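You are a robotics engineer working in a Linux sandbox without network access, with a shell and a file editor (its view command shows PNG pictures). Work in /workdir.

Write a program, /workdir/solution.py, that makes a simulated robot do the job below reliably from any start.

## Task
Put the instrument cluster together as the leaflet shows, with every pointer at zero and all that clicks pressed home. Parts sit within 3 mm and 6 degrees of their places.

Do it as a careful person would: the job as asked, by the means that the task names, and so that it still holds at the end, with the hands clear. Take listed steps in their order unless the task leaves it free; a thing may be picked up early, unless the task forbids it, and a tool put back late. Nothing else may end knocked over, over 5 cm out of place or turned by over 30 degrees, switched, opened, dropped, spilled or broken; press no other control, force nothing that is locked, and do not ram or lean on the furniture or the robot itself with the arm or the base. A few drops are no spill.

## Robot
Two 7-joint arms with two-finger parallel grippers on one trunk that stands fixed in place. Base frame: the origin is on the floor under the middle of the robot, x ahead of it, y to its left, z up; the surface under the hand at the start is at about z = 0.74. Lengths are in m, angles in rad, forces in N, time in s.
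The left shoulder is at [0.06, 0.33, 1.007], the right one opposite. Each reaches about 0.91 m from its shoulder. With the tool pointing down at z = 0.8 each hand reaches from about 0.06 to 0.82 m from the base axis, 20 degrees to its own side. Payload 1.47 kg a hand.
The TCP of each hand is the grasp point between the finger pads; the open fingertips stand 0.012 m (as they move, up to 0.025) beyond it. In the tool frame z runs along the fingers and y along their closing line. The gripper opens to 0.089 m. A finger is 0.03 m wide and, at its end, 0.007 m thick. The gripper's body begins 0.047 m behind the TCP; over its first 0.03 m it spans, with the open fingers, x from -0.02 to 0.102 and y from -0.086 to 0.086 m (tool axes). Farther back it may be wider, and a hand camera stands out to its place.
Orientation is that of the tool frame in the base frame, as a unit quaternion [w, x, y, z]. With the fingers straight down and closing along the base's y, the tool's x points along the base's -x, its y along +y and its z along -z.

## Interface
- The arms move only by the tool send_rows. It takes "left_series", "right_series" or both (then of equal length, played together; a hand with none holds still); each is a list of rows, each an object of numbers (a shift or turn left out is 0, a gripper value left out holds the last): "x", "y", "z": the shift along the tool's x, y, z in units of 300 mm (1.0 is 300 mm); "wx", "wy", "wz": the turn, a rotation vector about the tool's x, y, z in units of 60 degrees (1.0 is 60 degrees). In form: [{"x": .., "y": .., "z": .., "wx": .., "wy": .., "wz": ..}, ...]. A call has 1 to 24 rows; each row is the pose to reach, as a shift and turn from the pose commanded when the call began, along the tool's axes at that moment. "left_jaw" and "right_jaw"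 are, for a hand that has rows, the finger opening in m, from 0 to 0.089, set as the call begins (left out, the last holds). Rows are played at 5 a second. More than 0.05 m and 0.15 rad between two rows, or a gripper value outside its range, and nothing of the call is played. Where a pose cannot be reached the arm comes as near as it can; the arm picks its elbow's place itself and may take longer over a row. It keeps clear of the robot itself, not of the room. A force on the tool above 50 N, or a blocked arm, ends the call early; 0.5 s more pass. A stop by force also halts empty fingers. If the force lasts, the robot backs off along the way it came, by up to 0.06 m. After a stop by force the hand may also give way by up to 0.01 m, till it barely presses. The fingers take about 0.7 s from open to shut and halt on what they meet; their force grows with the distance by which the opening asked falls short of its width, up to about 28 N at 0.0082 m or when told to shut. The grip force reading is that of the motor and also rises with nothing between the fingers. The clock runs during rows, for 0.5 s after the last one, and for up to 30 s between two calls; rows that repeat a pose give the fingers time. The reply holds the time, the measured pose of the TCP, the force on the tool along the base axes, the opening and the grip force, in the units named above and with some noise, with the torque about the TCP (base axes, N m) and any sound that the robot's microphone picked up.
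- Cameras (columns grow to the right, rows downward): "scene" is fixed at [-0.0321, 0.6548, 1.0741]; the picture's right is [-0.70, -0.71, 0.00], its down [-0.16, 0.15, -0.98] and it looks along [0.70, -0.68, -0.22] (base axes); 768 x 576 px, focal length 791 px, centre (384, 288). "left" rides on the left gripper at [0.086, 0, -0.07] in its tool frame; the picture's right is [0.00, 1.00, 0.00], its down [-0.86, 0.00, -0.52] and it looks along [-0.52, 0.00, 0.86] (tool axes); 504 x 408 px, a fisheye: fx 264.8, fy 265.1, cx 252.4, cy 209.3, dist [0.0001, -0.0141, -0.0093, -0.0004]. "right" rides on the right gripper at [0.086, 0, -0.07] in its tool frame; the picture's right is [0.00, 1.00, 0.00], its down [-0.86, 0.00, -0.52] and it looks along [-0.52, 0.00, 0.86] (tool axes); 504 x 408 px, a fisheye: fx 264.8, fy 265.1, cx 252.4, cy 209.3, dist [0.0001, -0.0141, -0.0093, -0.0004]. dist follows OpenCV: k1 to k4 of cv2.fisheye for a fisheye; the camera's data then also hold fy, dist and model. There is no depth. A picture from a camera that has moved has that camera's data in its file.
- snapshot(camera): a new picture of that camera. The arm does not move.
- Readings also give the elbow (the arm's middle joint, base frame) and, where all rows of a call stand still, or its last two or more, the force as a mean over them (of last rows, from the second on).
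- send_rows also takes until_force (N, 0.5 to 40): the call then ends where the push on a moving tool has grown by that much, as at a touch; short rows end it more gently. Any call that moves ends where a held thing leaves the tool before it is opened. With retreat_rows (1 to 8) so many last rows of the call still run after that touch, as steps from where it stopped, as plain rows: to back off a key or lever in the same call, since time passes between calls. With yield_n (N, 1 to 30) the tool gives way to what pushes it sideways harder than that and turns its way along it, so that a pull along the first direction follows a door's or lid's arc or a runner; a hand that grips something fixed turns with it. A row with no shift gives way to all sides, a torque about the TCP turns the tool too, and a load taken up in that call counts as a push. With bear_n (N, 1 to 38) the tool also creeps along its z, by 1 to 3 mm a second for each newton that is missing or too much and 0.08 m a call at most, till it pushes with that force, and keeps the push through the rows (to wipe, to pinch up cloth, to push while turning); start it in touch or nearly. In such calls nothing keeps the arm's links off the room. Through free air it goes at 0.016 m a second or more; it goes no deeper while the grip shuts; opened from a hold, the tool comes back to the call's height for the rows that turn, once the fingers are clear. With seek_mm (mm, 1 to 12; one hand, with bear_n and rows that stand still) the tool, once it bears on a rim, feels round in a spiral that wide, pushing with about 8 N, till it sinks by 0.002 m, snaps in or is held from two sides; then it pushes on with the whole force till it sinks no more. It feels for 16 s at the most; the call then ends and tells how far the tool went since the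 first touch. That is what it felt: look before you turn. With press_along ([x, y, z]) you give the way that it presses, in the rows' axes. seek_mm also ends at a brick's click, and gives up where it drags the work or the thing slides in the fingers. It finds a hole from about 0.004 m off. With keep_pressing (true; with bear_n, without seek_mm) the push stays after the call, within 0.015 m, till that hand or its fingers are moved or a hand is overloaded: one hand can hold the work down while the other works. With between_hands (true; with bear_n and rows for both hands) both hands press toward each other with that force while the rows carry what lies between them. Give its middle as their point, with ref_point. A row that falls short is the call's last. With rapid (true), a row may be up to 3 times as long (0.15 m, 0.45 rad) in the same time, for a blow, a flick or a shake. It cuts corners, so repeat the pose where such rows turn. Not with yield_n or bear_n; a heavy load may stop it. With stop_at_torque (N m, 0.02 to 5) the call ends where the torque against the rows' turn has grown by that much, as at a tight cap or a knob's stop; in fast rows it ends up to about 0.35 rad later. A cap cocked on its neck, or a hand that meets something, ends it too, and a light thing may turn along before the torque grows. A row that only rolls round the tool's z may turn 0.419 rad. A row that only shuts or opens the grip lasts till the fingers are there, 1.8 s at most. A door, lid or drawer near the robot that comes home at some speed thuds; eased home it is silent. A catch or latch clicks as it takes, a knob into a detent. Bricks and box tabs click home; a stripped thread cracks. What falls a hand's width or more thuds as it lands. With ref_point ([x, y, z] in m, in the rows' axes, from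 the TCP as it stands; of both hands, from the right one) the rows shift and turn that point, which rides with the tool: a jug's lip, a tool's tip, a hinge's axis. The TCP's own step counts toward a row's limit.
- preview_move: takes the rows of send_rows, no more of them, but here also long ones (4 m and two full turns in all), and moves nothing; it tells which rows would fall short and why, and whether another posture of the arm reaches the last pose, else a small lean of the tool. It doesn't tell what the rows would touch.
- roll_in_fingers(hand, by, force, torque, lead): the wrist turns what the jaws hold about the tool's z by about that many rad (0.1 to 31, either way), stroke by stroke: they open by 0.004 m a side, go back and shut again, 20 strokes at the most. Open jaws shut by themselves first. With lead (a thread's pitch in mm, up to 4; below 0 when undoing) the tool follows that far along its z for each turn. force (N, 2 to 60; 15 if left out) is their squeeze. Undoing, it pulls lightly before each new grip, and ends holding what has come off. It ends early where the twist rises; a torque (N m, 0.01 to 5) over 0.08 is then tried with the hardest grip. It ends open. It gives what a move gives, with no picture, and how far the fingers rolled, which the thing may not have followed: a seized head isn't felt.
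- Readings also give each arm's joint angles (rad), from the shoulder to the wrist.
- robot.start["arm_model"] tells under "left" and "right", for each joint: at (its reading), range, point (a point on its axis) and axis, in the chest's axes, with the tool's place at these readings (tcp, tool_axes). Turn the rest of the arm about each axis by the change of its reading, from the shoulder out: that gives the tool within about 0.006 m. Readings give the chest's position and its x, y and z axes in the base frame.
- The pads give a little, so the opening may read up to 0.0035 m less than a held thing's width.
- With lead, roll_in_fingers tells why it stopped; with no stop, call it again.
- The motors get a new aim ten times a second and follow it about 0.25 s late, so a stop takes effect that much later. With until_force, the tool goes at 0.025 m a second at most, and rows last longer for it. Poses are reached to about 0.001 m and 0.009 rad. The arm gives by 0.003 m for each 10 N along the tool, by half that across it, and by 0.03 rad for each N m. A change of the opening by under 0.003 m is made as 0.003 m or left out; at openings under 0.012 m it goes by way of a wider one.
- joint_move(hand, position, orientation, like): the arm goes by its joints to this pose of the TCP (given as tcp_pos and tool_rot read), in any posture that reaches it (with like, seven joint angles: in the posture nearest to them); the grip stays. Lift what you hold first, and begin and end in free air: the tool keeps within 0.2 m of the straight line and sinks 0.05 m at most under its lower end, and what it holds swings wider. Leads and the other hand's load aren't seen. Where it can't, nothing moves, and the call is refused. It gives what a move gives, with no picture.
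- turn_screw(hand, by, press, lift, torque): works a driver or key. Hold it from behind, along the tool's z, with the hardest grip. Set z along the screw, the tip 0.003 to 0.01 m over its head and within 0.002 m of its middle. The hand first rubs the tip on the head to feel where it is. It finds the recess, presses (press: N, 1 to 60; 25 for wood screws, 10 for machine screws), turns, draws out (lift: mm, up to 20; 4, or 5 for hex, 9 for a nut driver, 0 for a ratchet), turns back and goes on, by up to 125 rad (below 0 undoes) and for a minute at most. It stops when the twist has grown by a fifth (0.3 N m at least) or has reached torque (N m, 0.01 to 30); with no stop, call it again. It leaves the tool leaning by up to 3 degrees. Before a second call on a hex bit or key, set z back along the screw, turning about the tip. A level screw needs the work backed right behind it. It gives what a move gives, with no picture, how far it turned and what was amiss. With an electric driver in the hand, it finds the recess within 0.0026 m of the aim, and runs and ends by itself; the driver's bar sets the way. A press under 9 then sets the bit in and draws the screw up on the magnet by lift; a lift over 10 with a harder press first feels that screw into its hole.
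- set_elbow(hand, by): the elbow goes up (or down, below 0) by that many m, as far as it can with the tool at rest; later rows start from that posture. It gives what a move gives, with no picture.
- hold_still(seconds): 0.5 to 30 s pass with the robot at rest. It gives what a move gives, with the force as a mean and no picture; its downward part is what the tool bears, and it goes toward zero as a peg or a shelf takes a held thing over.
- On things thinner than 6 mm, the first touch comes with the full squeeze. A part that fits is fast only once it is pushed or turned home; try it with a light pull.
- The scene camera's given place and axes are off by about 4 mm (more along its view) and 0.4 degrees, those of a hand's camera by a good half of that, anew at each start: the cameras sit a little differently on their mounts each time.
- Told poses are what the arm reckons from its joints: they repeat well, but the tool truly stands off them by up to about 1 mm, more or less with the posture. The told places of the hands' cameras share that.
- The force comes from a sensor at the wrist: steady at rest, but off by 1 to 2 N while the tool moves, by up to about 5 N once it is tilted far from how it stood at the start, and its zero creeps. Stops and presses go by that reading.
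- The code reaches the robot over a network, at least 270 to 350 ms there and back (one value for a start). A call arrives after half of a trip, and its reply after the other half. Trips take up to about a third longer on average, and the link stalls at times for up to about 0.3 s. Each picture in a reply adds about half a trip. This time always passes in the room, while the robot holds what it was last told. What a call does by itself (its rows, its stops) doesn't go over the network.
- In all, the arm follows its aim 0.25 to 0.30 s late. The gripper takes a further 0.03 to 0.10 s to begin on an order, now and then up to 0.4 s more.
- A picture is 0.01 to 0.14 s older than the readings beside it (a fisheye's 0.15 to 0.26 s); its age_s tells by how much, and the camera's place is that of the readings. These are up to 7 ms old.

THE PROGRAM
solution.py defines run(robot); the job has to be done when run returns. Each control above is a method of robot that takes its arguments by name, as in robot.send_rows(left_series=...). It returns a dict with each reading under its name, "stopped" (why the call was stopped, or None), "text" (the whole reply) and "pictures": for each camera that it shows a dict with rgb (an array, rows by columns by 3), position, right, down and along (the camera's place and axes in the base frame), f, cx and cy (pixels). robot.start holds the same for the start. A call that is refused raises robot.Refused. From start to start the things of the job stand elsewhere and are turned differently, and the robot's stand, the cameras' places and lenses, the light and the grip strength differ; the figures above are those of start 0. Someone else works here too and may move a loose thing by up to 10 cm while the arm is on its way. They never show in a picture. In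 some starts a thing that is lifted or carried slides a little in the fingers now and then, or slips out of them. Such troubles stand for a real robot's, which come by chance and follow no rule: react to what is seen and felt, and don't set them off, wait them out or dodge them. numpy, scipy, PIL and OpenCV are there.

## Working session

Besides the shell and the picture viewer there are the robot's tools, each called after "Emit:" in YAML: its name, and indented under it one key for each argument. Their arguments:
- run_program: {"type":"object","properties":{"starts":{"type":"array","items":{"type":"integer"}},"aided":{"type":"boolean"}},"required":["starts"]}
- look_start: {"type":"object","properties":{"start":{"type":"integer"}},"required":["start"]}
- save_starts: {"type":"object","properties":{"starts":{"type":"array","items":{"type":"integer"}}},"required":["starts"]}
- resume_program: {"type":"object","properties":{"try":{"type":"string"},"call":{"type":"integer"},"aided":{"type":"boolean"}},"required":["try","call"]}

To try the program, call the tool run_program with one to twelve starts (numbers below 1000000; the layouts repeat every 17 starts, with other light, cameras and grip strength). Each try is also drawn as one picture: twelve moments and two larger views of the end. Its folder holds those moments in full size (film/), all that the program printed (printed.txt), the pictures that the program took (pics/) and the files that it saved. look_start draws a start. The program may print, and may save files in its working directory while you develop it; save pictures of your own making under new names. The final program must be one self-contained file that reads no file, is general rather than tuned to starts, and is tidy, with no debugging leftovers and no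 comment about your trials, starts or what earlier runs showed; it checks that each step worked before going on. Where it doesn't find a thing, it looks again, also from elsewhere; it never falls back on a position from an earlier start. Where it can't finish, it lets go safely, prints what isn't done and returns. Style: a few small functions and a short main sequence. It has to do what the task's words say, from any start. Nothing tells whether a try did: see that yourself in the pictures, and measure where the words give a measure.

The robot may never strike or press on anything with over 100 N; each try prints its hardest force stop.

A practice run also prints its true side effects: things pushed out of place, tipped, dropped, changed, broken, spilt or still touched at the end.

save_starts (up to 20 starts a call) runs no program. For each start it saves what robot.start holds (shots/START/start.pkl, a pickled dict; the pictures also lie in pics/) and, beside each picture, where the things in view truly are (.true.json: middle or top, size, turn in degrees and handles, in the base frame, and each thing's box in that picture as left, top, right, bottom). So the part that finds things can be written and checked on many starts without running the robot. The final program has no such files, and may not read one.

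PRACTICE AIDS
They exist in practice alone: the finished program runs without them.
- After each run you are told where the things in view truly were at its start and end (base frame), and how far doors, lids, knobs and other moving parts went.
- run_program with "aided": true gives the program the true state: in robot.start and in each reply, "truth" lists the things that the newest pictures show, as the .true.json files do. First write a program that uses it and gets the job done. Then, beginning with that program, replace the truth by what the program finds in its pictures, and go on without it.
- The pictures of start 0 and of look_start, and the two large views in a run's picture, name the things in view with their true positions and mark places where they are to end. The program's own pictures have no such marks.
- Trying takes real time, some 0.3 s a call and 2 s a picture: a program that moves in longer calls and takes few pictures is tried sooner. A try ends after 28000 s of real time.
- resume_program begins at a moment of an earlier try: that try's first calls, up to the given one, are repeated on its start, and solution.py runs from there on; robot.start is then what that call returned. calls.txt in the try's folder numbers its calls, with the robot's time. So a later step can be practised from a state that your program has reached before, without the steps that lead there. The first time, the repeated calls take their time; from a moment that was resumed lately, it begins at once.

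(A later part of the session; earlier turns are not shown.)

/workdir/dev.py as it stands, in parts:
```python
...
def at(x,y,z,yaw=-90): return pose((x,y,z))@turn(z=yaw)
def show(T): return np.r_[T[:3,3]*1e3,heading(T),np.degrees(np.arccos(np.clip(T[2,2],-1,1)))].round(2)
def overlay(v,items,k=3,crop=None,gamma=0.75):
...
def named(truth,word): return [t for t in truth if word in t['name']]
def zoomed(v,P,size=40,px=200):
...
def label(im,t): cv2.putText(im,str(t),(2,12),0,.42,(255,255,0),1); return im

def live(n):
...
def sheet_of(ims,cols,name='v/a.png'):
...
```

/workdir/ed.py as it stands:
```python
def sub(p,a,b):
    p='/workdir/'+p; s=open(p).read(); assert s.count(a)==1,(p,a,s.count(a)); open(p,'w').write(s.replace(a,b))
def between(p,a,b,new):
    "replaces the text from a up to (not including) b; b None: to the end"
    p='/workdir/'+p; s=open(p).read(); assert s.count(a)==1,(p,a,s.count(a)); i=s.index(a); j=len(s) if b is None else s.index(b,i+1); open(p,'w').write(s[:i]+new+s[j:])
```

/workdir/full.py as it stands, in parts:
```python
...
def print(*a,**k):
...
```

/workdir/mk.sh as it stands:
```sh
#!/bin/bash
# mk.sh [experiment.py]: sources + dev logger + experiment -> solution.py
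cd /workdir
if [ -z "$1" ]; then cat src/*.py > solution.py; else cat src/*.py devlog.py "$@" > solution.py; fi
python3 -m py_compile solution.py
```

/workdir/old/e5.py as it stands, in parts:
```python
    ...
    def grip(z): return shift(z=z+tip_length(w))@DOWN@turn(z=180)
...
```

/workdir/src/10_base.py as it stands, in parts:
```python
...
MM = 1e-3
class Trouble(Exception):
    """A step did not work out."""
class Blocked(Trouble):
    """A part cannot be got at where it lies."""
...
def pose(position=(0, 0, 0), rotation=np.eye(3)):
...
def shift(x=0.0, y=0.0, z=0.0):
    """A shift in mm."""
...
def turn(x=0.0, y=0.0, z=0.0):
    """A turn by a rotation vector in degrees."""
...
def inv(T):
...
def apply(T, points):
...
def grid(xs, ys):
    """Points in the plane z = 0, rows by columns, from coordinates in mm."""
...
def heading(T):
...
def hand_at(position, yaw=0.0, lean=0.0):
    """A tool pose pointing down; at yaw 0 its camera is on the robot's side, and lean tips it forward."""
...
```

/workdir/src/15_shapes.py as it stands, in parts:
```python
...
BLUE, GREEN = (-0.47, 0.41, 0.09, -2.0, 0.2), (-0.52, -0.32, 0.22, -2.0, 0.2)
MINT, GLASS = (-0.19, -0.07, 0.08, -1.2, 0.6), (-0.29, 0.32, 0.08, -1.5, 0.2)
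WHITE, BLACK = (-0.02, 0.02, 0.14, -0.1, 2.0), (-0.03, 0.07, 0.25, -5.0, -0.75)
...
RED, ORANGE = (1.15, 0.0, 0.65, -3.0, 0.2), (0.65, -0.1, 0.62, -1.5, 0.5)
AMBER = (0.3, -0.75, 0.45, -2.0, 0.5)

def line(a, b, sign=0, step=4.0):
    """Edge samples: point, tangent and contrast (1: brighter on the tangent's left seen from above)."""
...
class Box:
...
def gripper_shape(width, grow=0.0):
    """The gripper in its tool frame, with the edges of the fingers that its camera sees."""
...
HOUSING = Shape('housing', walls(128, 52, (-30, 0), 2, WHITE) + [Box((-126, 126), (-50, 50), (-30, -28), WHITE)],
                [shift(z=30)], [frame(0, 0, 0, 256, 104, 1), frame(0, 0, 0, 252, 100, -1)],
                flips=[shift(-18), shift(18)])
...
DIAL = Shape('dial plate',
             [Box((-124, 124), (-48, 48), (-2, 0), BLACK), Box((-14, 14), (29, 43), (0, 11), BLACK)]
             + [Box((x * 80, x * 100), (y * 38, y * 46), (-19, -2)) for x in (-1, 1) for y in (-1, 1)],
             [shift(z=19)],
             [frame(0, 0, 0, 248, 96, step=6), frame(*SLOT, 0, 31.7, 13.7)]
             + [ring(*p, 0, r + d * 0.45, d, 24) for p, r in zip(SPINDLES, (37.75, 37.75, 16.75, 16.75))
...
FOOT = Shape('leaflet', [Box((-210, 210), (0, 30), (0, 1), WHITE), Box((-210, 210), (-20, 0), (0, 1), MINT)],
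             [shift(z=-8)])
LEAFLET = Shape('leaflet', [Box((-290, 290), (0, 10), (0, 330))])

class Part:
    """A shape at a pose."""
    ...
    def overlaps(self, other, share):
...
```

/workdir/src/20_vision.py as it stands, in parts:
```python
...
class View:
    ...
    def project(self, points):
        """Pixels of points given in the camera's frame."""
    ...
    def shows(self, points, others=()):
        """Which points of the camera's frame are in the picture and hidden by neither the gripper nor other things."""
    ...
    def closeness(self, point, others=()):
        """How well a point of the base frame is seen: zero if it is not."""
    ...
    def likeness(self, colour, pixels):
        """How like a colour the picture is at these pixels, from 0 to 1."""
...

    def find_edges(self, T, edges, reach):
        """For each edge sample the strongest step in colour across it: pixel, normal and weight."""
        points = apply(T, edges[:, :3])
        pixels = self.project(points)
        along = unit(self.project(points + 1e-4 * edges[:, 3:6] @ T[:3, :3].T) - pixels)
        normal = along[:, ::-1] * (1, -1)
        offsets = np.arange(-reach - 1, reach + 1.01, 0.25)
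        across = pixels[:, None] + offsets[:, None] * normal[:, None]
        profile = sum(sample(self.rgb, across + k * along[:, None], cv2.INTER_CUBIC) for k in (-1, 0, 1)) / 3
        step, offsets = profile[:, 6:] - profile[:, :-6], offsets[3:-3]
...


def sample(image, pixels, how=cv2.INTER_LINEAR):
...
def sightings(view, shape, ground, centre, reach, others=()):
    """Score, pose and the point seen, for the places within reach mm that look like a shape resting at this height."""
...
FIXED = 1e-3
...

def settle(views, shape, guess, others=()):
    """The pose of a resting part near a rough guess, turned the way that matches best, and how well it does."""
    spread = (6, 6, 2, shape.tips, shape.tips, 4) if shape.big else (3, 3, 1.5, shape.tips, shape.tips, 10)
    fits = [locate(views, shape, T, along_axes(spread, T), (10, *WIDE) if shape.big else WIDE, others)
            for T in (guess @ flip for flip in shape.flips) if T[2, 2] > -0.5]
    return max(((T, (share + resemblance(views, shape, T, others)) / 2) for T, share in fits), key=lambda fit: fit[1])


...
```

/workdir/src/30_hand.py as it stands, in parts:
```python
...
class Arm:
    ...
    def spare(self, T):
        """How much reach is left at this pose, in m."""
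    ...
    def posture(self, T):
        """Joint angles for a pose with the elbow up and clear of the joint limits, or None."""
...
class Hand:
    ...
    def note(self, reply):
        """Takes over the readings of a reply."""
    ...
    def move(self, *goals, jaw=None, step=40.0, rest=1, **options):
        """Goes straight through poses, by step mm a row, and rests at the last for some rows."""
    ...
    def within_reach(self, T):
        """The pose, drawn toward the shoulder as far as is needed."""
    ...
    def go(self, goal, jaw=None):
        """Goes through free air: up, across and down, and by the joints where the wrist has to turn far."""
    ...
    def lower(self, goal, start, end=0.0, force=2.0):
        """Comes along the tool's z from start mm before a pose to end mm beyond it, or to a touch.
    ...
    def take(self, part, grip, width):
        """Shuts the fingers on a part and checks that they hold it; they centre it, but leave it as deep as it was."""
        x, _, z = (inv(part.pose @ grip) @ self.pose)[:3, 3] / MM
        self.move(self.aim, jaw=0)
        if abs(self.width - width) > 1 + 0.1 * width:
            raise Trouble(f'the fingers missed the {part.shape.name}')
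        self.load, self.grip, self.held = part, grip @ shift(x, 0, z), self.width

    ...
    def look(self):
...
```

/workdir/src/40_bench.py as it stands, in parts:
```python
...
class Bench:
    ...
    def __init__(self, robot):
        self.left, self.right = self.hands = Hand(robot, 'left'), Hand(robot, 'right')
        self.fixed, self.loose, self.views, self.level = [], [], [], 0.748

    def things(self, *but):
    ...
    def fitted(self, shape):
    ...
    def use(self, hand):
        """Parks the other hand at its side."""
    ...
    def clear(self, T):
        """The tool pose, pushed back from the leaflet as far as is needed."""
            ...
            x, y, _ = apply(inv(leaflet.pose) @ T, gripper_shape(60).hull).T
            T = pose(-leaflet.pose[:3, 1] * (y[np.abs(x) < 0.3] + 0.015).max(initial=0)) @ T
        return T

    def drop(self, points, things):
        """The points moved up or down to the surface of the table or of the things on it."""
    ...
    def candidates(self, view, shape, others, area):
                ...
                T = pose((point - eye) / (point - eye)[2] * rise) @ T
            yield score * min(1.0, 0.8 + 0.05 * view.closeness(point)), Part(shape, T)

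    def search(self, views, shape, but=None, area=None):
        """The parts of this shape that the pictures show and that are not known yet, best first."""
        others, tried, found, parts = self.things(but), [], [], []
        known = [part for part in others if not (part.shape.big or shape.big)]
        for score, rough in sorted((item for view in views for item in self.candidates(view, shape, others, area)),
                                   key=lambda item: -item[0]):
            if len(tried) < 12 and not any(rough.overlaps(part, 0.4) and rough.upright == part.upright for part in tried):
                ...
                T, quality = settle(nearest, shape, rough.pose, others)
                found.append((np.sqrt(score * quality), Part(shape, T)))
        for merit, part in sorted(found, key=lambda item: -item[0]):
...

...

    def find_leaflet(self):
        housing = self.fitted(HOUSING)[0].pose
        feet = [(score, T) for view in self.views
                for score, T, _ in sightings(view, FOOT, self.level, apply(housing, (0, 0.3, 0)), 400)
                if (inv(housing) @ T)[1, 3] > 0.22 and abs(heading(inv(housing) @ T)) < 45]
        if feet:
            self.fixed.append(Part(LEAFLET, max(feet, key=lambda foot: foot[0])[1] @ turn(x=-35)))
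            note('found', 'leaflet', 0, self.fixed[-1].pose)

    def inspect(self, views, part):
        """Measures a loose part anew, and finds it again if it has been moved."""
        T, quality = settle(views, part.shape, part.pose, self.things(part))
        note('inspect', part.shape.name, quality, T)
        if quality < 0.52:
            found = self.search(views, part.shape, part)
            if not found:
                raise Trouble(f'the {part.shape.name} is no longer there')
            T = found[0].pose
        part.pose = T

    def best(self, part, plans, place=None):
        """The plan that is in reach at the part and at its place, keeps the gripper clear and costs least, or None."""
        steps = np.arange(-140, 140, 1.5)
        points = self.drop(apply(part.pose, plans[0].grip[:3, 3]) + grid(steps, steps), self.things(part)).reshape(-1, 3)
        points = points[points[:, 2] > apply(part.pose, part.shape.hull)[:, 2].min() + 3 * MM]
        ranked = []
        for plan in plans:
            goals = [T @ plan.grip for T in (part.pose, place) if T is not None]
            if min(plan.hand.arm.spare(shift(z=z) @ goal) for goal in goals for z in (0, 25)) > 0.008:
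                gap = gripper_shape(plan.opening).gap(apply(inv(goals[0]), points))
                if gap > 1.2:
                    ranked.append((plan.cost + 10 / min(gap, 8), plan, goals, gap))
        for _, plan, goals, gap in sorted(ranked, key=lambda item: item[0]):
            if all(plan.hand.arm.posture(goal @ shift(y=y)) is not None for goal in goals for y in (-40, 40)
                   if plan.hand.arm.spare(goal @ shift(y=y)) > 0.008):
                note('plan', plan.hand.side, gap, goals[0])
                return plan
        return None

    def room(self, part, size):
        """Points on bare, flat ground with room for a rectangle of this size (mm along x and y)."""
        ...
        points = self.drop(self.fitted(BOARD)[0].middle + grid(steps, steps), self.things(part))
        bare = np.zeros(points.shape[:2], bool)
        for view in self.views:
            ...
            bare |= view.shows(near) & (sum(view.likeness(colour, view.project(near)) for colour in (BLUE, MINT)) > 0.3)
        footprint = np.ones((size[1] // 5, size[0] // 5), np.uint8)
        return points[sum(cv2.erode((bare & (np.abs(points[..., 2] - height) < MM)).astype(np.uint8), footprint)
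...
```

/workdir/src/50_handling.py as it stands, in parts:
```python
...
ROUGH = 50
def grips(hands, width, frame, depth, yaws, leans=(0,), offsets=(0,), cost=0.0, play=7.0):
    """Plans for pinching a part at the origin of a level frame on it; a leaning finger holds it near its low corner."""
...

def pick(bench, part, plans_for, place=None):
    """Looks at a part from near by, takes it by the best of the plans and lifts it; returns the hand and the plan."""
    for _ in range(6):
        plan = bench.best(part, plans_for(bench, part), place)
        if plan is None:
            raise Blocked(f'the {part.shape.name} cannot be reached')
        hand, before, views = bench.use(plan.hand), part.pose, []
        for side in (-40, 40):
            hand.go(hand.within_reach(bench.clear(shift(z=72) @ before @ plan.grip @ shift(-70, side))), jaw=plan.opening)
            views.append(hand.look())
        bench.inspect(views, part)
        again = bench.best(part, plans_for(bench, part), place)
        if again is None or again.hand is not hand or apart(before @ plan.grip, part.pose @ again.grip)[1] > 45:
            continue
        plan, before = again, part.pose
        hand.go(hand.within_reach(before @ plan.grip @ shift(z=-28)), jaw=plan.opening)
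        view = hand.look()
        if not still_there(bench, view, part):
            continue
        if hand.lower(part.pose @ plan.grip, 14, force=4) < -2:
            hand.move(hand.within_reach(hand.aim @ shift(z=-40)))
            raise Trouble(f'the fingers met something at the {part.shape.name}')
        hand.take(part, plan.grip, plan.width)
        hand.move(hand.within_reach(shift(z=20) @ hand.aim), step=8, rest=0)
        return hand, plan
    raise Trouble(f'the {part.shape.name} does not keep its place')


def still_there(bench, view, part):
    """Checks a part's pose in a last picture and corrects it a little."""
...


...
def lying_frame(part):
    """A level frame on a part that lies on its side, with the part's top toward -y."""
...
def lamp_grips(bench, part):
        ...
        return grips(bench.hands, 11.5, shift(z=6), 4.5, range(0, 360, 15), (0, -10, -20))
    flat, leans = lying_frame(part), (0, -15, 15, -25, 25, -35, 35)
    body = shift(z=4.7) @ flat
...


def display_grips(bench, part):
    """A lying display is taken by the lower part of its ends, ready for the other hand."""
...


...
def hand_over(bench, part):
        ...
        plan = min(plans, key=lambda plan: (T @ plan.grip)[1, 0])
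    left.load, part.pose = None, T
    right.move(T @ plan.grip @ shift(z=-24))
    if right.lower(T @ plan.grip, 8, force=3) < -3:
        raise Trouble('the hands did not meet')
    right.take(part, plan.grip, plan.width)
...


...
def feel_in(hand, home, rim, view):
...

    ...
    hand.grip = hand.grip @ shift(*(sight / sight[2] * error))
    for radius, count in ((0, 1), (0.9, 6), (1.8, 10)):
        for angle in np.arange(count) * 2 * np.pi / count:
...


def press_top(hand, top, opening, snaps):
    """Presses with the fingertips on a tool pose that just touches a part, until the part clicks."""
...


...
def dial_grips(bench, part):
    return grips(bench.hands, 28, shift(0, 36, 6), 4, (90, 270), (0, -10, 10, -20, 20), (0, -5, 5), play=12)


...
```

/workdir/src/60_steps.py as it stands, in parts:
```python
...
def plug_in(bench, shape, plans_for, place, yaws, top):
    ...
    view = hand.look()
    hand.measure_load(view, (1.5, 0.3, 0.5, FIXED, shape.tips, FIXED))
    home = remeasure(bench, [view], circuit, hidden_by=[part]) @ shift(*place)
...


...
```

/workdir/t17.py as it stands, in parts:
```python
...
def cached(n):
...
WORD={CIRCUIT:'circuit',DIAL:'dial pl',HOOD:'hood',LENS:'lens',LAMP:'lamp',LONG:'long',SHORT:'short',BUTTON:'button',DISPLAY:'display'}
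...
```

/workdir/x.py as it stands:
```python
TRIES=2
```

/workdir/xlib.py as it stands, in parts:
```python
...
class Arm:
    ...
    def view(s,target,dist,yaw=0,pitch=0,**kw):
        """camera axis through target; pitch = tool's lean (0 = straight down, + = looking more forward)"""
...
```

```bash
cd /workdir; cat > t19.py <<'E'
from t17 import *
ims=[]
for n,p in ((0,(-282,227)),(0,(-235,225)),(2,(-336,30)),(8,(-324,29)),(9,(-180,230)),(11,(-148,12)),(12,(-162,-92)),(10,(-350,212))):
    B,T,H=cached(n); P=apply(H,np.array([*p,-26])*MM); part=min(B.loose,key=lambda q:np.linalg.norm(q.middle-P)); size=300 if n==10 else 70
    v=max(B.views,key=lambda v:v.closeness(part.middle,B.things(part))); im=(255*(zoomed(v,part.middle,size,280)/255)**.7).astype(np.uint8)
    g=(np.arange(280)+.5)*size/280-size/2; W=part.middle+np.stack(np.broadcast_arrays(-g[:,None],-g[None,:],0),-1)*MM
    h=B.drop(W,B.things())[...,2]; e=(np.abs(h-np.roll(h,1,0))>.002)|(np.abs(h-np.roll(h,1,1))>.002); im[e]=(255,0,0)
    t=min(named(T,WORD[part.shape]),key=lambda t:np.linalg.norm(t['centre']-part.middle)); print(n,show(part.pose),(part.middle*1e3).round(1),t['centre'],t.get('tilt'))
    ims.append(label(np.ascontiguousarray(im),n))
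sheet_of(ims,4)
E
python3 t19.py
```

```text
0 [ 732.33  198.43  744.91 -148.03   90.  ] [729.8 202.5 744.9] [0.73, 0.202, 0.746] 90
0 [730.25 159.67 745.89 -28.52  90.  ] [728.  155.5 745.9] [0.728, 0.155, 0.746] 90
2 [585.39 309.8  753.31 -28.06  90.  ] [583.2 305.6 753.3] [0.582, 0.306, 0.754] 90
8 [478.48 297.91 754.54  41.13  90.  ] [481.6 294.3 754.5] [0.481, 0.293, 0.755] 80
9 [730.57  96.48 745.83 142.23  90.  ] [733.5 100.2 745.8] [0.734, 0.101, 0.746] 90
11 [510.77 167.18 749.91  99.33  90.  ] [515.5 167.9 749.9] [0.515, 0.169, 0.754] 90
12 [ 361.71  177.49  751.12 -168.98   90.  ] [360.8 182.1 751.1] [0.362, 0.182, 0.754] 90
10 [ 764.69  420.09  760.7  -172.5     2.22] [764.5 420.1 756.7] [0.764, 0.42, 0.759] 2
```

View /workdir/v/a.png

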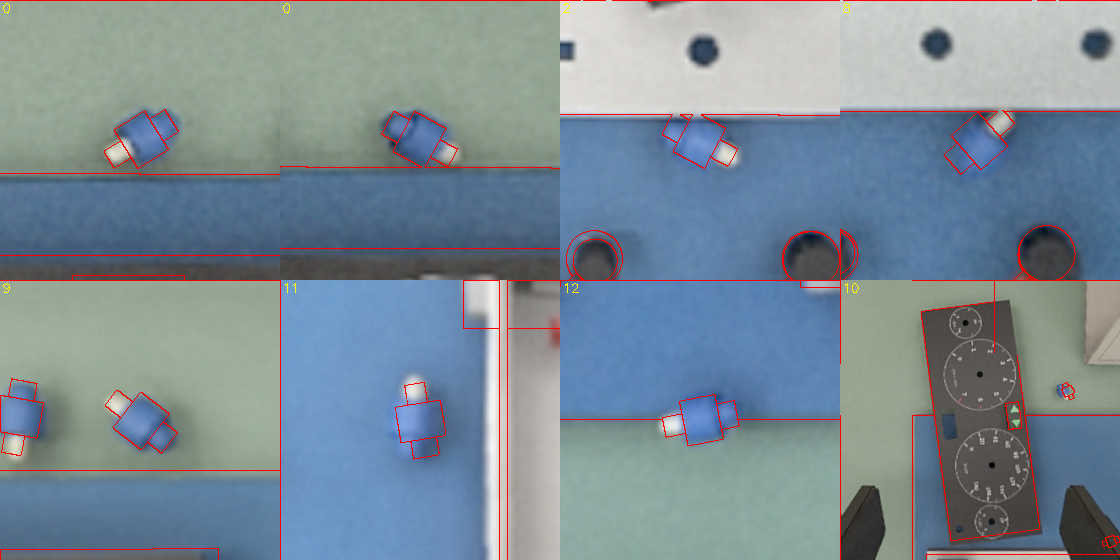

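```bash
cd /workdir; grep 'found dial' runs/021_start3/notes.txt | tail -12; cat > t15.py <<'E'
from dev import *
V,hands=live('21:3'); cs=[c for c in V if 620<c<640]; print(cs)
D=at(.737,.417,.759,90)
sheet_of([overlay(V[c],[(DIAL,D)],k=1) for c in cs[1:4]],3)
E
python3 t15.py
```

```text
539 found dial plate 0.49 169.9 304.1 766.3 -91 0.6
539 found dial plate 0.46 187.1 -109.6 768.1 89.4 0.8
539 found dial plate 0.45 168.5 170.8 767.6 -90.2 0.6
591 found dial plate 0.65 737.1 416.6 757.7 89.8 0.2
591 found dial plate 0.52 186.5 -272.9 767.3 90 0.1
591 found dial plate 0.49 168.8 285.7 764.6 -90.6 1.3
591 found dial plate 0.45 168.4 0.1 767.2 -90.1 0.2
608 found dial plate 0.53 186.4 -272.9 767.2 90.1 0.1
608 found dial plate 0.49 736.9 416.4 757.9 90 0.3
639 found dial plate 0.52 186.6 -269.2 767.2 89.8 0.1
639 found dial plate 0.49 169.6 268 766.2 -90.7 0.7
639 found dial plate 0.46 187.5 -109.1 768.1 89.5 0.6
[621, 625, 627, 629, 631, 633, 635, 637, 639]
```

View /workdir/v/a.png

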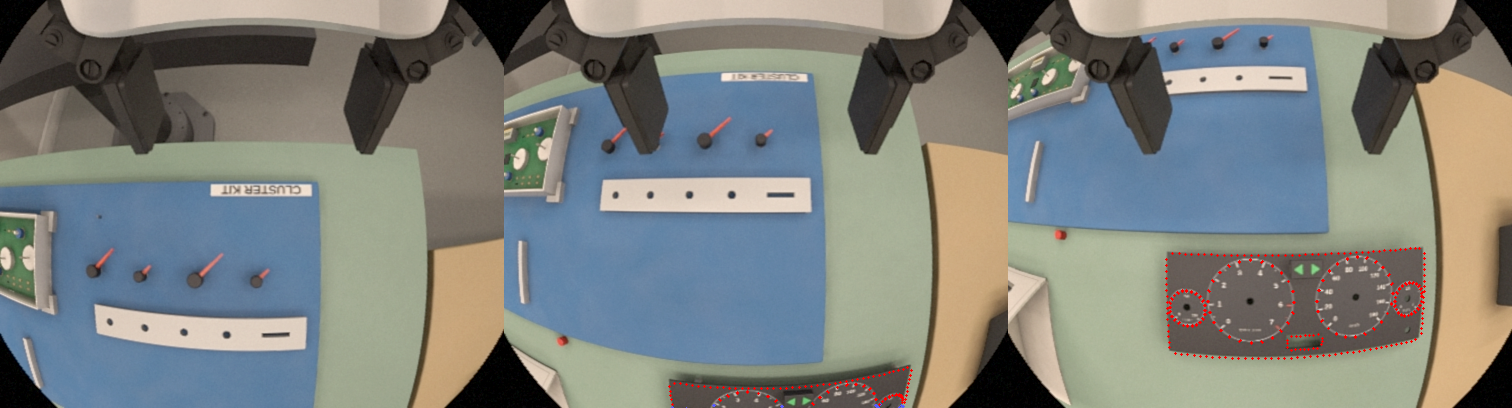

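```bash
cd /workdir; python3 - <<'E'
from ed import *
# shapes
sub('src/15_shapes.py',"AMBER = (0.3, -0.75, 0.45, -2.0, 0.5)","AMBER, SLATE = (0.3, -0.75, 0.45, -2.0, 0.5), (-0.03, 0.07, 0.2, -5.0, -0.4)")
sub('src/15_shapes.py',"[Box((-124, 124), (-48, 48), (-2, 0), BLACK), Box((-14, 14), (29, 43), (0, 11), BLACK)]","[Box((-124, 124), (-48, 48), (-2, 0), SLATE), Box((-14, 14), (29, 43), (0, 11), SLATE)]")
sub('src/15_shapes.py',"Box((-290, 290), (0, 10), (0, 330))","Box((-225, 225), (0, 10), (0, 330))")
sub('src/20_vision.py',"def settle(views, shape, guess, others=()):","def settle(views, shape, guess, others=(), sure=False):")
sub('src/20_vision.py','''turned the way that matches best, and how well it does."""''','''turned the way that matches best, and how well it does.

    Unless the pictures are sure to tell its height, a small part is taken to lie at the height guessed.
    """''')
sub('src/20_vision.py',"(3, 3, 1.5, shape.tips, shape.tips, 10)","(3, 3, 2 if sure else 0.3, shape.tips, shape.tips, 10)")
# bench
between('src/40_bench.py',"    def find_leaflet(self):","    def room(",'''    def find_leaflet(self):
        """Finds the foot of the leaflet, and along it the stretch where there is paper."""
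        housing, steps = self.fitted(HOUSING)[0].pose, np.arange(-450, 450, 5.0)
        feet = [(score, T) for view in self.views
                for score, T, _ in sightings(view, FOOT, self.level, apply(housing, (0, 0.3, 0)), 400)
                if (inv(housing) @ T)[1, 3] > 0.22 and abs(heading(inv(housing) @ T)) < 45]
        if feet:
            T = max(feet, key=lambda foot: foot[0])[1] @ turn(x=-35)
            margin = apply(T @ shift(z=14), grid(steps, np.zeros(1)))
            paper = sum(view.seen(WHITE, margin) - view.seen(MINT, margin) for view in self.views)[0]
            self.fixed.append(Part(LEAFLET, T @ shift(steps[np.convolve(paper, np.ones(85), 'same').argmax()])))
            note('found', 'leaflet', 0, self.fixed[-1].pose)

    def inspect(self, views, part):
        """Measures a loose part anew, and finds it again if it has been moved."""
        T, quality = settle(views, part.shape, part.pose, self.things(part), sure=True)
        note('inspect', part.shape.name, quality, T)
        if quality < 0.52:
            found = self.search(views, part.shape, part)
            if not found:
                self.phantoms.append(part)
                raise Trouble(f'the {part.shape.name} is no longer there')
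            T = settle(views, part.shape, found[0].pose, self.things(part), sure=True)[0]
        part.pose = T

    def best(self, part, plans, place=None):
        """The plan that is in reach at the part and at its place, keeps the gripper clear and costs least, or None."""
        steps = np.arange(-140, 140, 1.5)
        points = self.drop(apply(part.pose, plans[0].grip[:3, 3]) + grid(steps, steps), self.things(part))
        points = points[points[..., 2] > apply(part.pose, part.shape.hull)[:, 2].min() + 3 * MM]
        chosen, least = None, np.inf
        for plan in sorted(plans, key=lambda plan: plan.cost):
            goals = [T @ plan.grip for T in (part.pose, place) if T is not None]
            if plan.cost + 1.25 < least and all(plan.hand.arm.spare(shift(z=z) @ goal) > 0.008
                                                for goal in goals for z in (0, 25)):
                gap = gripper_shape(plan.opening).gap(apply(inv(goals[0]), points))
                cost = plan.cost + 10 / np.clip(gap, 0.1, 8)
                if gap > 1 and cost < least and all(plan.hand.arm.posture(goal) is not None for goal in goals):
                    chosen, least = plan, cost
        note('plan', chosen and chosen.hand.side, least, part.pose @ (chosen or plans[0]).grip)
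        return chosen

''')
between('src/40_bench.py',"        bare = np.zeros(points.shape[:2], bool)","        footprint =","        bare = np.max([view.seen(BLUE, points) + view.seen(MINT, points) for view in self.views], 0) > 0.3\n")
sub('src/20_vision.py',"    def find_edges(self",'''    def seen(self, colour, points):
        """How like a colour these points of the base frame look; zero where they are out of sight."""
        points = apply(inv(self.camera), points)
        return self.shows(points) * self.likeness(colour, self.project(points))

    def find_edges(self''')
sub('src/40_bench.py',"        self.fixed, self.loose, self.views, self.level = [], [], [], 0.748","        self.fixed, self.loose, self.phantoms, self.views, self.level = [], [], [], [], 0.748")
sub('src/40_bench.py',"            yield score * min(","            if T[0, 3] > 0.24:\n                yield score * min(")
sub('src/40_bench.py',"        known = [part for part in others if not (part.shape.big or shape.big)]\n","        known = [part for part in others if not (part.shape.big or shape.big)]\n        known += [part for part in self.phantoms if part.shape is shape and self.phantoms.count(part) > 1]\n")
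sub('src/40_bench.py',"(y[np.abs(x) < 0.3] + 0.015)","(y[np.abs(x) < 0.25] + 0.015)")
# hand
sub('src/30_hand.py','''        self.move(self.aim, jaw=0)
        if abs(self.width - width) > 1 + 0.1 * width:
''','''        opening = self.width
        self.move(self.aim, jaw=0)
        if not 0.88 * width - 1 < self.width < 1.1 * width + 1:
            self.move(self.aim, jaw=opening)
            self.move(self.within_reach(self.aim @ shift(z=-40)), step=15)
''')
# handling
between('src/50_handling.py',"def pick(","def still_there",'''def pick(bench, part, plans_for, place=None):
    """Looks at a part from near by, takes it by the best of the plans and lifts it; returns the hand and the plan."""
    plan = bench.best(part, plans_for(bench, part), place)
    for _ in range(6):
        hand, views = bench.use((plan or plans_for(bench, part)[0]).hand), []
        above = part.pose @ plan.grip if plan else hand_at(part.middle + (0, 0, 0.025), 180)
        for side in (-40, 40):
            hand.go(hand.within_reach(bench.clear(shift(z=72) @ above @ shift(-70, side))), jaw=60)
            views.append(hand.look())
        bench.inspect(views, part)
        plan = bench.best(part, plans_for(bench, part), place)
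        if plan is None:
            raise Blocked(f'the {part.shape.name} cannot be reached')
        if plan.hand is not hand:
            continue
        hand.go(hand.within_reach(part.pose @ plan.grip @ shift(z=-28)), jaw=plan.opening)
        if not still_there(bench, hand.look(), part):
            continue
        if hand.lower(part.pose @ plan.grip, 14, force=4) < -2:
            hand.move(hand.within_reach(hand.aim @ shift(z=-40)))
            raise Trouble(f'the fingers met something at the {part.shape.name}')
        hand.take(part, plan.grip, plan.width)
        hand.move(hand.within_reach(shift(z=20) @ hand.aim), step=8, rest=0)
        return hand, plan
    raise Trouble(f'the {part.shape.name} does not keep its place')


''')
between('src/50_handling.py',"    flat, leans = lying_frame(part), (0, -15, 15, -25, 25, -35, 35)","def display_grips",'''    flat = lying_frame(part)
    plans = grips([bench.left], 6.5, flat, 4.0, [90], offsets=[16.8], play=9)
    corners = np.array([(s * r, y) for r, y in ((3.25, 9), (5.7, 4.5), (5.7, -4.5), (2.5, -9.3)) for s in (-1, 1)])
    square = heading(bench.fitted(HOUSING)[0].pose) - heading(part.pose @ flat)
    for yaw in [0, 90, 180, 270, *(square + np.arange(0, 360, 10))]:
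        x, y = (corners @ turn(z=yaw)[:2, :2]).T
        first, last = y < y.min() + 0.3, y > y.max() - 0.3
        askew = abs(x[first].mean() - x[last].mean())
        centre = turn(z=yaw) @ shift((x[first].mean() + x[last].mean()) / 2, (y.min() + y.max()) / 2)
        margin = 12 - askew / 2 - 2 * (askew < 0.1)
        plans += grips(bench.hands, np.ptp(y), shift(z=4.5) @ flat @ centre, 4.3, [0], (0, -15, 15, -25, 25, -35, 35),
                       (0, -margin, margin), ROUGH + np.ptp(y) / 2 + 25 * askew / np.ptp(y))
    return plans


''')
sub('src/50_handling.py','''    left.load, part.pose = None, T
    right.move(T @ plan.grip @ shift(z=-24))
    if right.lower(T @ plan.grip, 8, force=3) < -3:
''','''    part.pose = T
    right.move(T @ plan.grip @ shift(z=-24))
    if right.lower(T @ plan.grip, 8, force=3) < -3:
        right.move(T @ plan.grip @ shift(z=-50))
''')
between('src/50_handling.py',"    for radius, count in ((0, 1)","def press_top",'''    spots = grid(*[np.arange(-3, 3.01, 0.1)] * 2)
    chance = (1 + (spots ** 2).sum(2) / MM ** 2) ** -3
    for _ in range(24):
        if hand.snaps > snaps:
            return
        spot = spots.reshape(-1, 3)[cv2.GaussianBlur(chance, (0, 0), 3).argmax()]
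        sunk = hand.lower(home @ pose(spot) @ shift(z=rim) @ hand.grip, 1.5, rim + 3)
        tried = (inv(home) @ hand.load.pose)[:3, 3] * (1, 1, 0)
        note('sunk', '', sunk, pose(tried))
        if sunk > 1.5:
            return
        chance *= 1 - 0.85 * np.exp(-((spots - tried) ** 2).sum(2) / (0.5 * MM) ** 2)
    raise Trouble(f'the {hand.load.shape.name} did not go in')


''')
sub('src/60_steps.py',"(1.5, 0.3, 0.5, FIXED, shape.tips, FIXED)","(0.5, 0.1, 0.5, FIXED, shape.tips, FIXED)")
sub('t18.py',"'%s%.0f/%.0f'%(plan.hand.side[0],plan.cost,min(got[-1],9))".replace("'%s","' %s"),"' %s%.0f/%.0f'%(plan.hand.side[0],plan.cost,10/(got[-1]-plan.cost))")
E
export OMP_NUM_THREADS=1; python3 t17.py "range(0,17,2)" > v/o1 & python3 t17.py "range(1,17,2)" > v/o2; wait; sort -n v/o1 v/o2 | sed 's/ X4[0-9]\/99//g'
```

```text
0 (43s) cir: 73 dia: 83 X50/99 hoo: 64 len: 64 lam: 63 61 61 57 lon: 72 70 sho: 66 62 but: 80 dis: 65
1 (43s) cir: 69 dia: 77 hoo: 65 len: 61 lam: 61 61 59 59 lon: 66 64 sho: 63 55 but: 68 dis: 70
2 (43s) cir: 73 dia: 83 X51/99 hoo: 61 len: 66 lam: 63 62 59 56 lon: 72 70 sho: 68 61 but: 74 dis: 66
3 (43s) cir: 73 dia: 84 X50/99 hoo: 68 len: 60 lam: 61 60 57 57 lon: 71 70 sho: 67 65 but: 72 dis: 73
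4 (43s) cir: 75 dia: 84 hoo: 66 len: X56/5 MISS lam: 63 61 61 61 lon: 70 69 sho: 66 62 but: 75 dis: 61 X52/99 X51/99
5 (43s) cir: 73 dia: 81 X52/99 hoo: 67 len: 62 lam: 60 59 57 56 lon: 69 67 sho: 65 61 but: 74 dis: 72
6 (43s) cir: 69 dia: 78 X50/99 hoo: 53 len: 59 lam: 61 58 55 51 lon: 65 65 sho: 63 60 but: 77 dis: 70 X50/59
7 (42s) cir: 72 dia: 82 hoo: 68 len: 61 lam: 63 61 58 55 lon: 72 72 sho: 66 65 but: 74 dis: X60/7 MISS
8 (43s) cir: 70 dia: 81 hoo: 65 len: 67 lam: 64 60 59 56 lon: 71 70 sho: 67 66 X51/99 but: 77 dis: 66 X52/99
9 (43s) cir: 70 dia: 81 X50/99 hoo: 71 len: 66 lam: 58 58 57 56 lon: 71 69 sho: 65 60 but: 76 dis: 66
10 (46s) cir: 72 dia: 84 hoo: 61 len: X47/10 MISS lam: 59 58 56 55 lon: 72 70 sho: 65 59 but: 75 dis: 61 X50/99
11 (47s) cir: 73 dia: 79 hoo: 71 len: 55 lam: 60 57 56 50 lon: 69 66 sho: 61 58 but: 72 dis: 59
12 (47s) cir: 73 dia: 80 hoo: 66 len: 60 lam: 61 61 60 56 lon: 71 69 sho: 64 63 but: 75 dis: 73
13 (46s) cir: 74 dia: 80 X50/99 hoo: 71 len: 63 lam: 61 60 58 56 lon: 69 68 sho: 65 62 but: 77 dis: 66
14 (50s) cir: 76 dia: 85 hoo: 71 len: 66 lam: 59 57 57 MISS lon: 72 69 sho: 67 64 but: 76 dis: 68 X52/99
15 (49s) cir: 69 dia: 81 X50/99 hoo: 67 len: 52 lam: 63 62 57 55 lon: 69 68 sho: 65 58 but: 70 dis: 65
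16 (71s) cir: 68 dia: 84 X52/99 hoo: 71 len: 67 lam: 61 61 60 60 lon: 73 71 sho: 67 66 but: 78 dis: 71 X50/34 X45/60
```

```bash
cd /workdir; python3 - <<'E'
from ed import *
sub('src/40_bench.py',"        known += [part for part in self.phantoms if part.shape is shape and self.phantoms.count(part) > 1]\n","")
sub('src/40_bench.py',"                found.append((np.sqrt(score * quality), Part(shape, T)))","                doubt = sum(part.shape is shape and rough.overlaps(part, 0.5) for part in self.phantoms)\n                found.append((np.sqrt(score * quality) - 0.05 * doubt, Part(shape, T)))")
E
export OMP_NUM_THREADS=1; python3 t18.py "range(0,17,2)" > v/o1 & python3 t18.py "range(1,17,2)" > v/o2; wait; sort -n v/o1 v/o2 | sed 's/ l0\/8//g; s/ [a-z]*: \([a-z]*:\)/ \1/g'; cat > t19.py <<'E'
from t17 import *
ims=[]
for n in range(17):
    B,T,H=cached(n); L=B.fitted(LEAFLET)[0]; c=apply(H,np.array([-.1,.33,-.038])); out=np.zeros((200,200,3)); best=np.zeros((200,200))
    g=(np.arange(200)+.5)*4-400; W=c+np.stack(np.broadcast_arrays(-g[:,None],-g[None,:],0),-1)*MM
    for v in B.views:
        p=apply(inv(v.camera),W); w=v.shows(p)*p[...,2]/(p**2).sum(-1); im=sample(v.rgb,v.project(p)); out[w>best]=im[w>best]; best=np.maximum(best,w)
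    out=np.ascontiguousarray(out[30:150].astype(np.uint8)); a,b=[tuple(int(x) for x in (100-(apply(L.pose,(s*.225,0,0))-c)[[1,0]]*250-(0,30))) for s in(-1,1)]; cv2.line(out,a,b,(255,0,0),1)
    ims.append(label(out,n))
sheet_of(ims,6)
E
python3 t19.py
```

```text
0 cir: r0/8 dis: l1/8 lam: l66/3 l65/1 l61/5 l2/8 lon: hoo: r0/8 but: 2s
1 cir: r0/8 dis: l1/7 lam: l56/8 l57/8 l56/3 l64/8 lon: hoo: r0/8 but: l5/3 2s
2 cir: r0/8 dis: l1/8 lam: l56/8 l71/5 l2/7 l2/3 lon: hoo: r0/8 but: 1s
3 cir: r0/8 dis: l51/8 lam: l74/7 l57/3 l2/2 l2/8 lon: hoo: r0/8 but: l1/2 2s
4 cir: l2/8 dis: l1/8 lam: l59/7 l56/4 l61/8 l2/8 lon: hoo: r0/8 but: 1s
5 cir: r0/8 dis: l1/8 lam: l2/8 l2/5 l60/8 l2/8 lon: hoo: r0/8 but: 1s
6 cir: r0/8 dis: l1/8 lam: l2/8 l2/8 l2/3 l56/5 lon: hoo: r0/8 but: 1s
7 cir: r0/8 dis: NONE[-431    8] lam: l2/7 l2/8 l56/6 l2/8 lon: hoo: r0/8 but: l1/8 1s
8 cir: r0/8 dis: l1/8 lam: l62/6 l2/8 l2/8 l76/7 lon: hoo: r0/8 but: 2s
9 cir: r0/8 dis: l51/4 lam: l61/8 l57/3 l2/1 l70/4 lon: hoo: r0/8 but: 2s
10 cir: l2/3 lam: l61/8 l65/8 l2/2 l61/8 dia: NONE[-350  211] sho: hoo: r0/8 but: l1/2 1s
11 cir: r0/8 dis: l1/8 lam: l57/3 l2/8 l2/8 l60/8 lon: hoo: r0/8 but: l1/8 1s
12 cir: r0/8 dis: l51/5 lam: l2/8 l2/8 l2/2 l2/7 lon: hoo: r0/8 but: l1/5 1s
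13 cir: r0/8 dis: l1/8 lam: l56/6 l61/8 l2/5 l2/8 lon: hoo: r0/8 but: l0/6 1s
14 cir: r5/8 dis: l1/8 lam: l67/8 l2/8 l71/8 dia: l4/8 sho: l3/8 l3/8 hoo: r0/8 but: 1s
15 cir: r0/8 dis: l1/8 lam: l61/8 l2/8 l56/8 l2/8 lon: hoo: r0/8 but: 1s
16 cir: r0/8 dis: l50/8 lam: l58/5 l2/3 l2/4 l2/7 lon: hoo: r0/8 but: 1s
```

View /workdir/v/a.png

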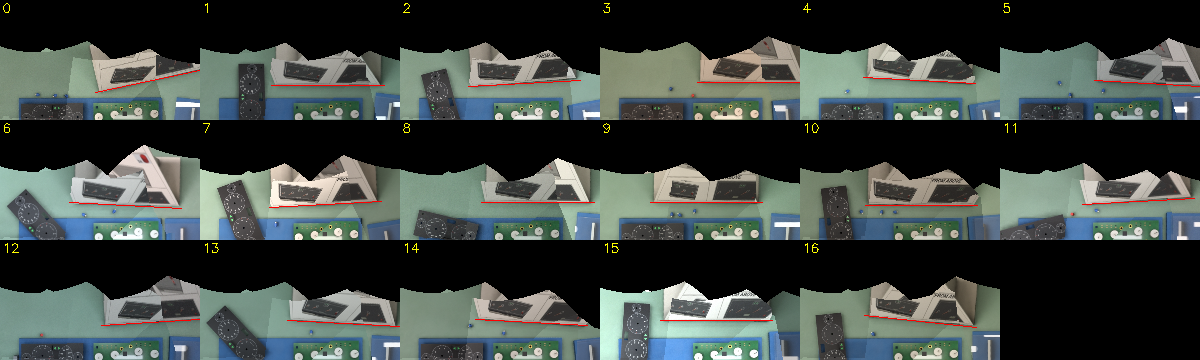

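```bash
cd /workdir; python3 - <<'E'
from ed import *
sub('src/50_handling.py',"    return grips(bench.hands, 28, shift(0, 36, 6), 4, (90, 270), (0, -10, 10, -20, 20), (0, -5, 5), play=12)",
"""    block, leans = shift(0, 36, 6), (0, -10, 10, -20, 20)
    return (grips(bench.hands, 28, block, 4, (90, 270), leans, (0, -5, 5), play=12)
            + grips(bench.hands, 14, block, 3, (0, 180), leans, cost=5, play=10))""")
E
python3 t18.py "[10]"; ./mk.sh full.py x.py
```

```text
10 cir: l2/3 dis: l0/8 lam: l61/8 l65/8 l2/2 l61/8 dia: l9/8 lon: l0/8 l0/8 sho: l0/8 l0/8 hoo: r0/8 but: l1/2 1s
```

Emit:
run_program:
  starts: [0,7,10]
  aided: true

```text
start 0: the program ran to its end; ended at 140 s after 57 calls; force stops 0; side effects: ic board is still touched; picture: runs/022_start0/film.png
truly, at the start (base frame, m): cluster circuit board middle [0.653, -0.08, 0.786], turned -90.0 degrees; dial plate middle [0.653, 0.205, 0.763], turned -90.0 degrees; blue dial lamp middle [0.532, 0.091, 0.754], turned -98.0 degrees; blue dial lamp middle [0.734, 0.271, 0.746], turned -10.0 degrees; mileage display middle [0.534, 0.339, 0.756], turned 18.0 degrees; long orange pointer middle [0.494, 0.129, 0.759], turned -90.0 degrees; long orange pointer middle [0.494, 0.237, 0.759], turned -90.0 degrees; short orange pointer middle [0.5, 0.177, 0.759], turned -90.0 degrees; short orange pointer middle [0.5, 0.285, 0.759], turned -90.0 degrees; black cluster hood middle [0.487, -0.408, 0.759], turned -96.0 degrees; clear cluster lens middle [0.634, -0.424, 0.763], turned -96.0 degrees; red trip button middle [0.42, -0.009, 0.754], turned -32.0 degrees; cluster housing middle [0.503, -0.08, 0.763], turned -90.0 degrees; wide blue kit board middle [0.565, 0.058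, 0.75], turned -90.0 degrees; small blue kit board middle [0.554, -0.415, 0.753], turned -96.0 degrees
truly, at the end (base frame, m): cluster circuit board middle [0.505, -0.079, 0.897], turned -90.0 degrees; dial plate middle [0.653, 0.205, 0.763], turned -90.0 degrees; blue dial lamp middle [0.532, 0.091, 0.754], turned -98.0 degrees; blue dial lamp middle [0.728, 0.155, 0.746], turned -29.0 degrees; blue dial lamp middle [0.73, 0.202, 0.746], turned -60.0 degrees; blue dial lamp middle [0.734, 0.271, 0.746], turned -10.0 degrees; mileage display middle [0.534, 0.339, 0.756], turned 18.0 degrees; long orange pointer middle [0.494, 0.129, 0.759], turned -90.0 degrees; long orange pointer middle [0.494, 0.237, 0.759], turned -90.0 degrees; short orange pointer middle [0.5, 0.177, 0.759], turned -90.0 degrees; short orange pointer middle [0.5, 0.285, 0.759], turned -90.0 degrees; black cluster hood middle [0.487, -0.408, 0.759], turned -96.0 degrees; clear cluster lens middle [0.634, -0.424, 0.763], turned -96.0 degrees; red trip button middle [0.42, -0.009, 0.754], turned -32.0 degrees; cluster housing middle [0.503, -0.08, 0.763], turned -90.0 degrees; wide blue kit board middle [0.565, 0.058, 0.75], turned -90.0 degrees
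56 circuit board: the circuit board did not go down
57 ^
  File "solution.py", line 1209, in fit_circuit
    lay_in(bench, CIRCUIT, circuit_grips, bench.fitted(HOUSING)[0], -20.5)
    ~~~~~~^^^^^^^^^^^^^^^^^^^^^^^^^^^^^^^^^^^^^^^^^^^^^^^^^^^^^^^^^^^^^^^^
  File "solution.py", line 1193, in lay_in
    raise Trouble(f'the {shape.name} did not go down')
<run_path>.Trouble: the circuit board did not go down

During handling of the above exception, another exception occurred:

Traceback (most recent call last):
  File "solution.py", line 1496, in run
    try: _run(_R[0])
         ~~~~^^^^^^^
  File "solution.py", line 1426, in run
    let_go(bench)
    ~~~~~~^^^^^^^
  File "solution.py", line 1403, in let_go
    set_down(bench, bench.use(hand))
    ~~~~~~~~^^^^^^^^^^^^^^^^^^^^^^^^
  File "solution.py", line 987, in set_down
    raise Trouble(f'there is no room for the {part.shape.name}')
<run_path>.Trouble: there is no room for the circuit board

57 cpu 70

start 7: the program ran to its end; ended at 984 s after 468 calls; force stops 0; side effects: ic dials is still touched; picture: runs/022_start7/film.png
truly, at the start (base frame, m): cluster circuit board middle [0.603, -0.08, 0.786], turned -90.0 degrees; dial plate middle [0.684, 0.259, 0.759], turned 20.0 degrees; blue dial lamp middle [0.372, 0.037, 0.754], turned -124.0 degrees; blue dial lamp middle [0.648, 0.112, 0.754], turned -91.0 degrees; blue dial lamp middle [0.37, 0.085, 0.754], turned -8.0 degrees; blue dial lamp middle [0.413, 0.289, 0.754], turned 3.0 degrees; mileage display middle [0.465, 0.349, 0.754], turned -112.0 degrees; long orange pointer middle [0.444, 0.129, 0.759], turned -90.0 degrees; long orange pointer middle [0.444, 0.237, 0.759], turned -90.0 degrees; short orange pointer middle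 [0.45, 0.177, 0.759], turned -90.0 degrees; short orange pointer middle [0.45, 0.285, 0.759], turned -90.0 degrees; black cluster hood middle [0.424, -0.519, 0.759], turned 88.0 degrees; clear cluster lens middle [0.593, -0.403, 0.763], turned -81.0 degrees; red trip button middle [0.494, 0.102, 0.754], turned 171.0 degrees; cluster housing middle [0.453, -0.08, 0.763], turned -90.0 degrees; wide blue kit board middle [0.515, 0.058, 0.75], turned -90.0 degrees
truly, at the end (base frame, m): cluster circuit board middle [0.454, -0.081, 0.782], turned -90.0 degrees; dial plate middle [0.684, 0.259, 0.87], turned 20.0 degrees; blue dial lamp middle [0.481, -0.06, 0.763], turned 42.0 degrees; blue dial lamp middle [0.481, -0.102, 0.763], turned 46.0 degrees; blue dial lamp middle [0.425, -0.002, 0.763], turned 165.0 degrees; mileage display middle [0.421, -0.081, 0.763], turned -90.0 degrees; long orange pointer middle [0.444, 0.129, 0.759], turned -90.0 degrees; long orange pointer middle [0.444, 0.237, 0.759], turned -90.0 degrees; short orange pointer middle [0.45, 0.177, 0.759], turned -90.0 degrees; short orange pointer middle [0.45, 0.285, 0.759], turned -90.0 degrees; black cluster hood middle [0.424, -0.519, 0.759], turned 88.0 degrees; clear cluster lens middle [0.593, -0.403, 0.763], turned -81.0 degrees; red trip button middle [0.494, 0.102, 0.754], turned 171.0 degrees; small blue kit board middle [0.514, -0.416, 0.753], turned -81.0 degrees; wide blue kit board middle [0.515, 0.058, 0.75], turned -90.0 degrees; cluster leaflet middle [0.822, -0.074, 0.873], turned -87.0 degrees
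77 display: it found no way there; nothing moved
204 lamp: the lamp left the fingers
299 lamp: the lamp left the fingers
467 lamp: there is no room for the dial plate
468 _dial(bench)
    ~~~~~~~~~~^^^^^^^
  File "solution.py", line 1143, in shift_dial
    set_down(bench, pick(bench, part, dial_grips)[0])
    ~~~~~~~~^^^^^^^^^^^^^^^^^^^^^^^^^^^^^^^^^^^^^^^^^
  File "solution.py", line 987, in set_down
    raise Trouble(f'there is no room for the {part.shape.name}')
<run_path>.Trouble: there is no room for the dial plate

During handling of the above exception, another exception occurred:

Traceback (most recent call last):
  File "solution.py", line 1496, in run
    try: _run(_R[0])
         ~~~~^^^^^^^
  File "solution.py", line 1426, in run
    let_go(bench)
    ~~~~~~^^^^^^^
  File "solution.py", line 1403, in let_go
    set_down(bench, bench.use(hand))
    ~~~~~~~~^^^^^^^^^^^^^^^^^^^^^^^^
  File "solution.py", line 987, in set_down
    raise Trouble(f'there is no room for the {part.shape.name}')
<run_path>.Trouble: there is no room for the dial plate

468 cpu 270

start 10: the program ran to its end; ended at 402 s after 186 calls; force stops 0; side effects: none; picture: runs/022_start10/film.png
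truly, at the start (base frame, m): cluster circuit board middle [0.703, 0.07, 0.786], turned -90.0 degrees; dial plate middle [0.764, 0.42, 0.759], turned -173.0 degrees; blue dial lamp middle [0.795, 0.326, 0.746], turned 28.0 degrees; blue dial lamp middle [0.792, 0.243, 0.746], turned -12.0 degrees; blue dial lamp middle [0.794, 0.187, 0.746], turned 93.0 degrees; blue dial lamp middle [0.634, 0.28, 0.754], turned -75.0 degrees; mileage display middle [0.605, 0.45, 0.76], turned -90.0 degrees; long orange pointer middle [0.544, 0.279, 0.759], turned -90.0 degrees; long orange pointer middle [0.544, 0.387, 0.759], turned -90.0 degrees; short orange pointer middle [0.55, 0.327, 0.759], turned -90.0 degrees; short orange pointer middle [0.55, 0.435, 0.759], turned -90.0 degrees; black cluster hood middle [0.528, -0.28, 0.759], turned 107.0 degrees; clear cluster lens middle [0.71, -0.246, 0.763], turned -86.0 degrees; red trip button middle [0.451, 0.365, 0.746], turned 125.0 degrees; wide blue kit board middle [0.615, 0.208, 0.75], turned -90.0 degrees; cluster housing middle [0.553, 0.07, 0.763], turned -90.0 degrees
truly, at the end (base frame, m): cluster circuit board middle [0.552, 0.07, 0.782], turned -90.0 degrees; dial plate middle [0.764, 0.42, 0.759], turned -173.0 degrees; blue dial lamp middle [0.795, 0.326, 0.746], turned 28.0 degrees; blue dial lamp middle [0.792, 0.243, 0.746], turned -12.0 degrees; blue dial lamp middle [0.608, -0.138, 0.754], turned -134.0 degrees; blue dial lamp middle [0.686, 0.316, 0.754], turned -137.0 degrees; mileage display middle [0.519, 0.07, 0.763], turned -90.0 degrees; long orange pointer middle [0.544, 0.279, 0.759], turned -90.0 degrees; long orange pointer middle [0.544, 0.387, 0.759], turned -90.0 degrees; short orange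 pointer middle [0.55, 0.327, 0.759], turned -90.0 degrees; short orange pointer middle [0.55, 0.435, 0.759], turned -90.0 degrees; black cluster hood middle [0.528, -0.28, 0.759], turned 107.0 degrees; clear cluster lens middle [0.71, -0.246, 0.763], turned -86.0 degrees; red trip button middle [0.451, 0.365, 0.746], turned 125.0 degrees; small blue kit board middle [0.63, -0.251, 0.753], turned -86.0 degrees; wide blue kit board middle [0.615, 0.208, 0.75], turned -90.0 degrees
111 lamp: the lamp cannot be reached
177 lamp: it found no way there; nothing moved
186 Not done: lamp, lamp, lamp, lamp, dial plate, pointer, pointer, pointer, pointer, hood, lens, button
186 cpu 111
```

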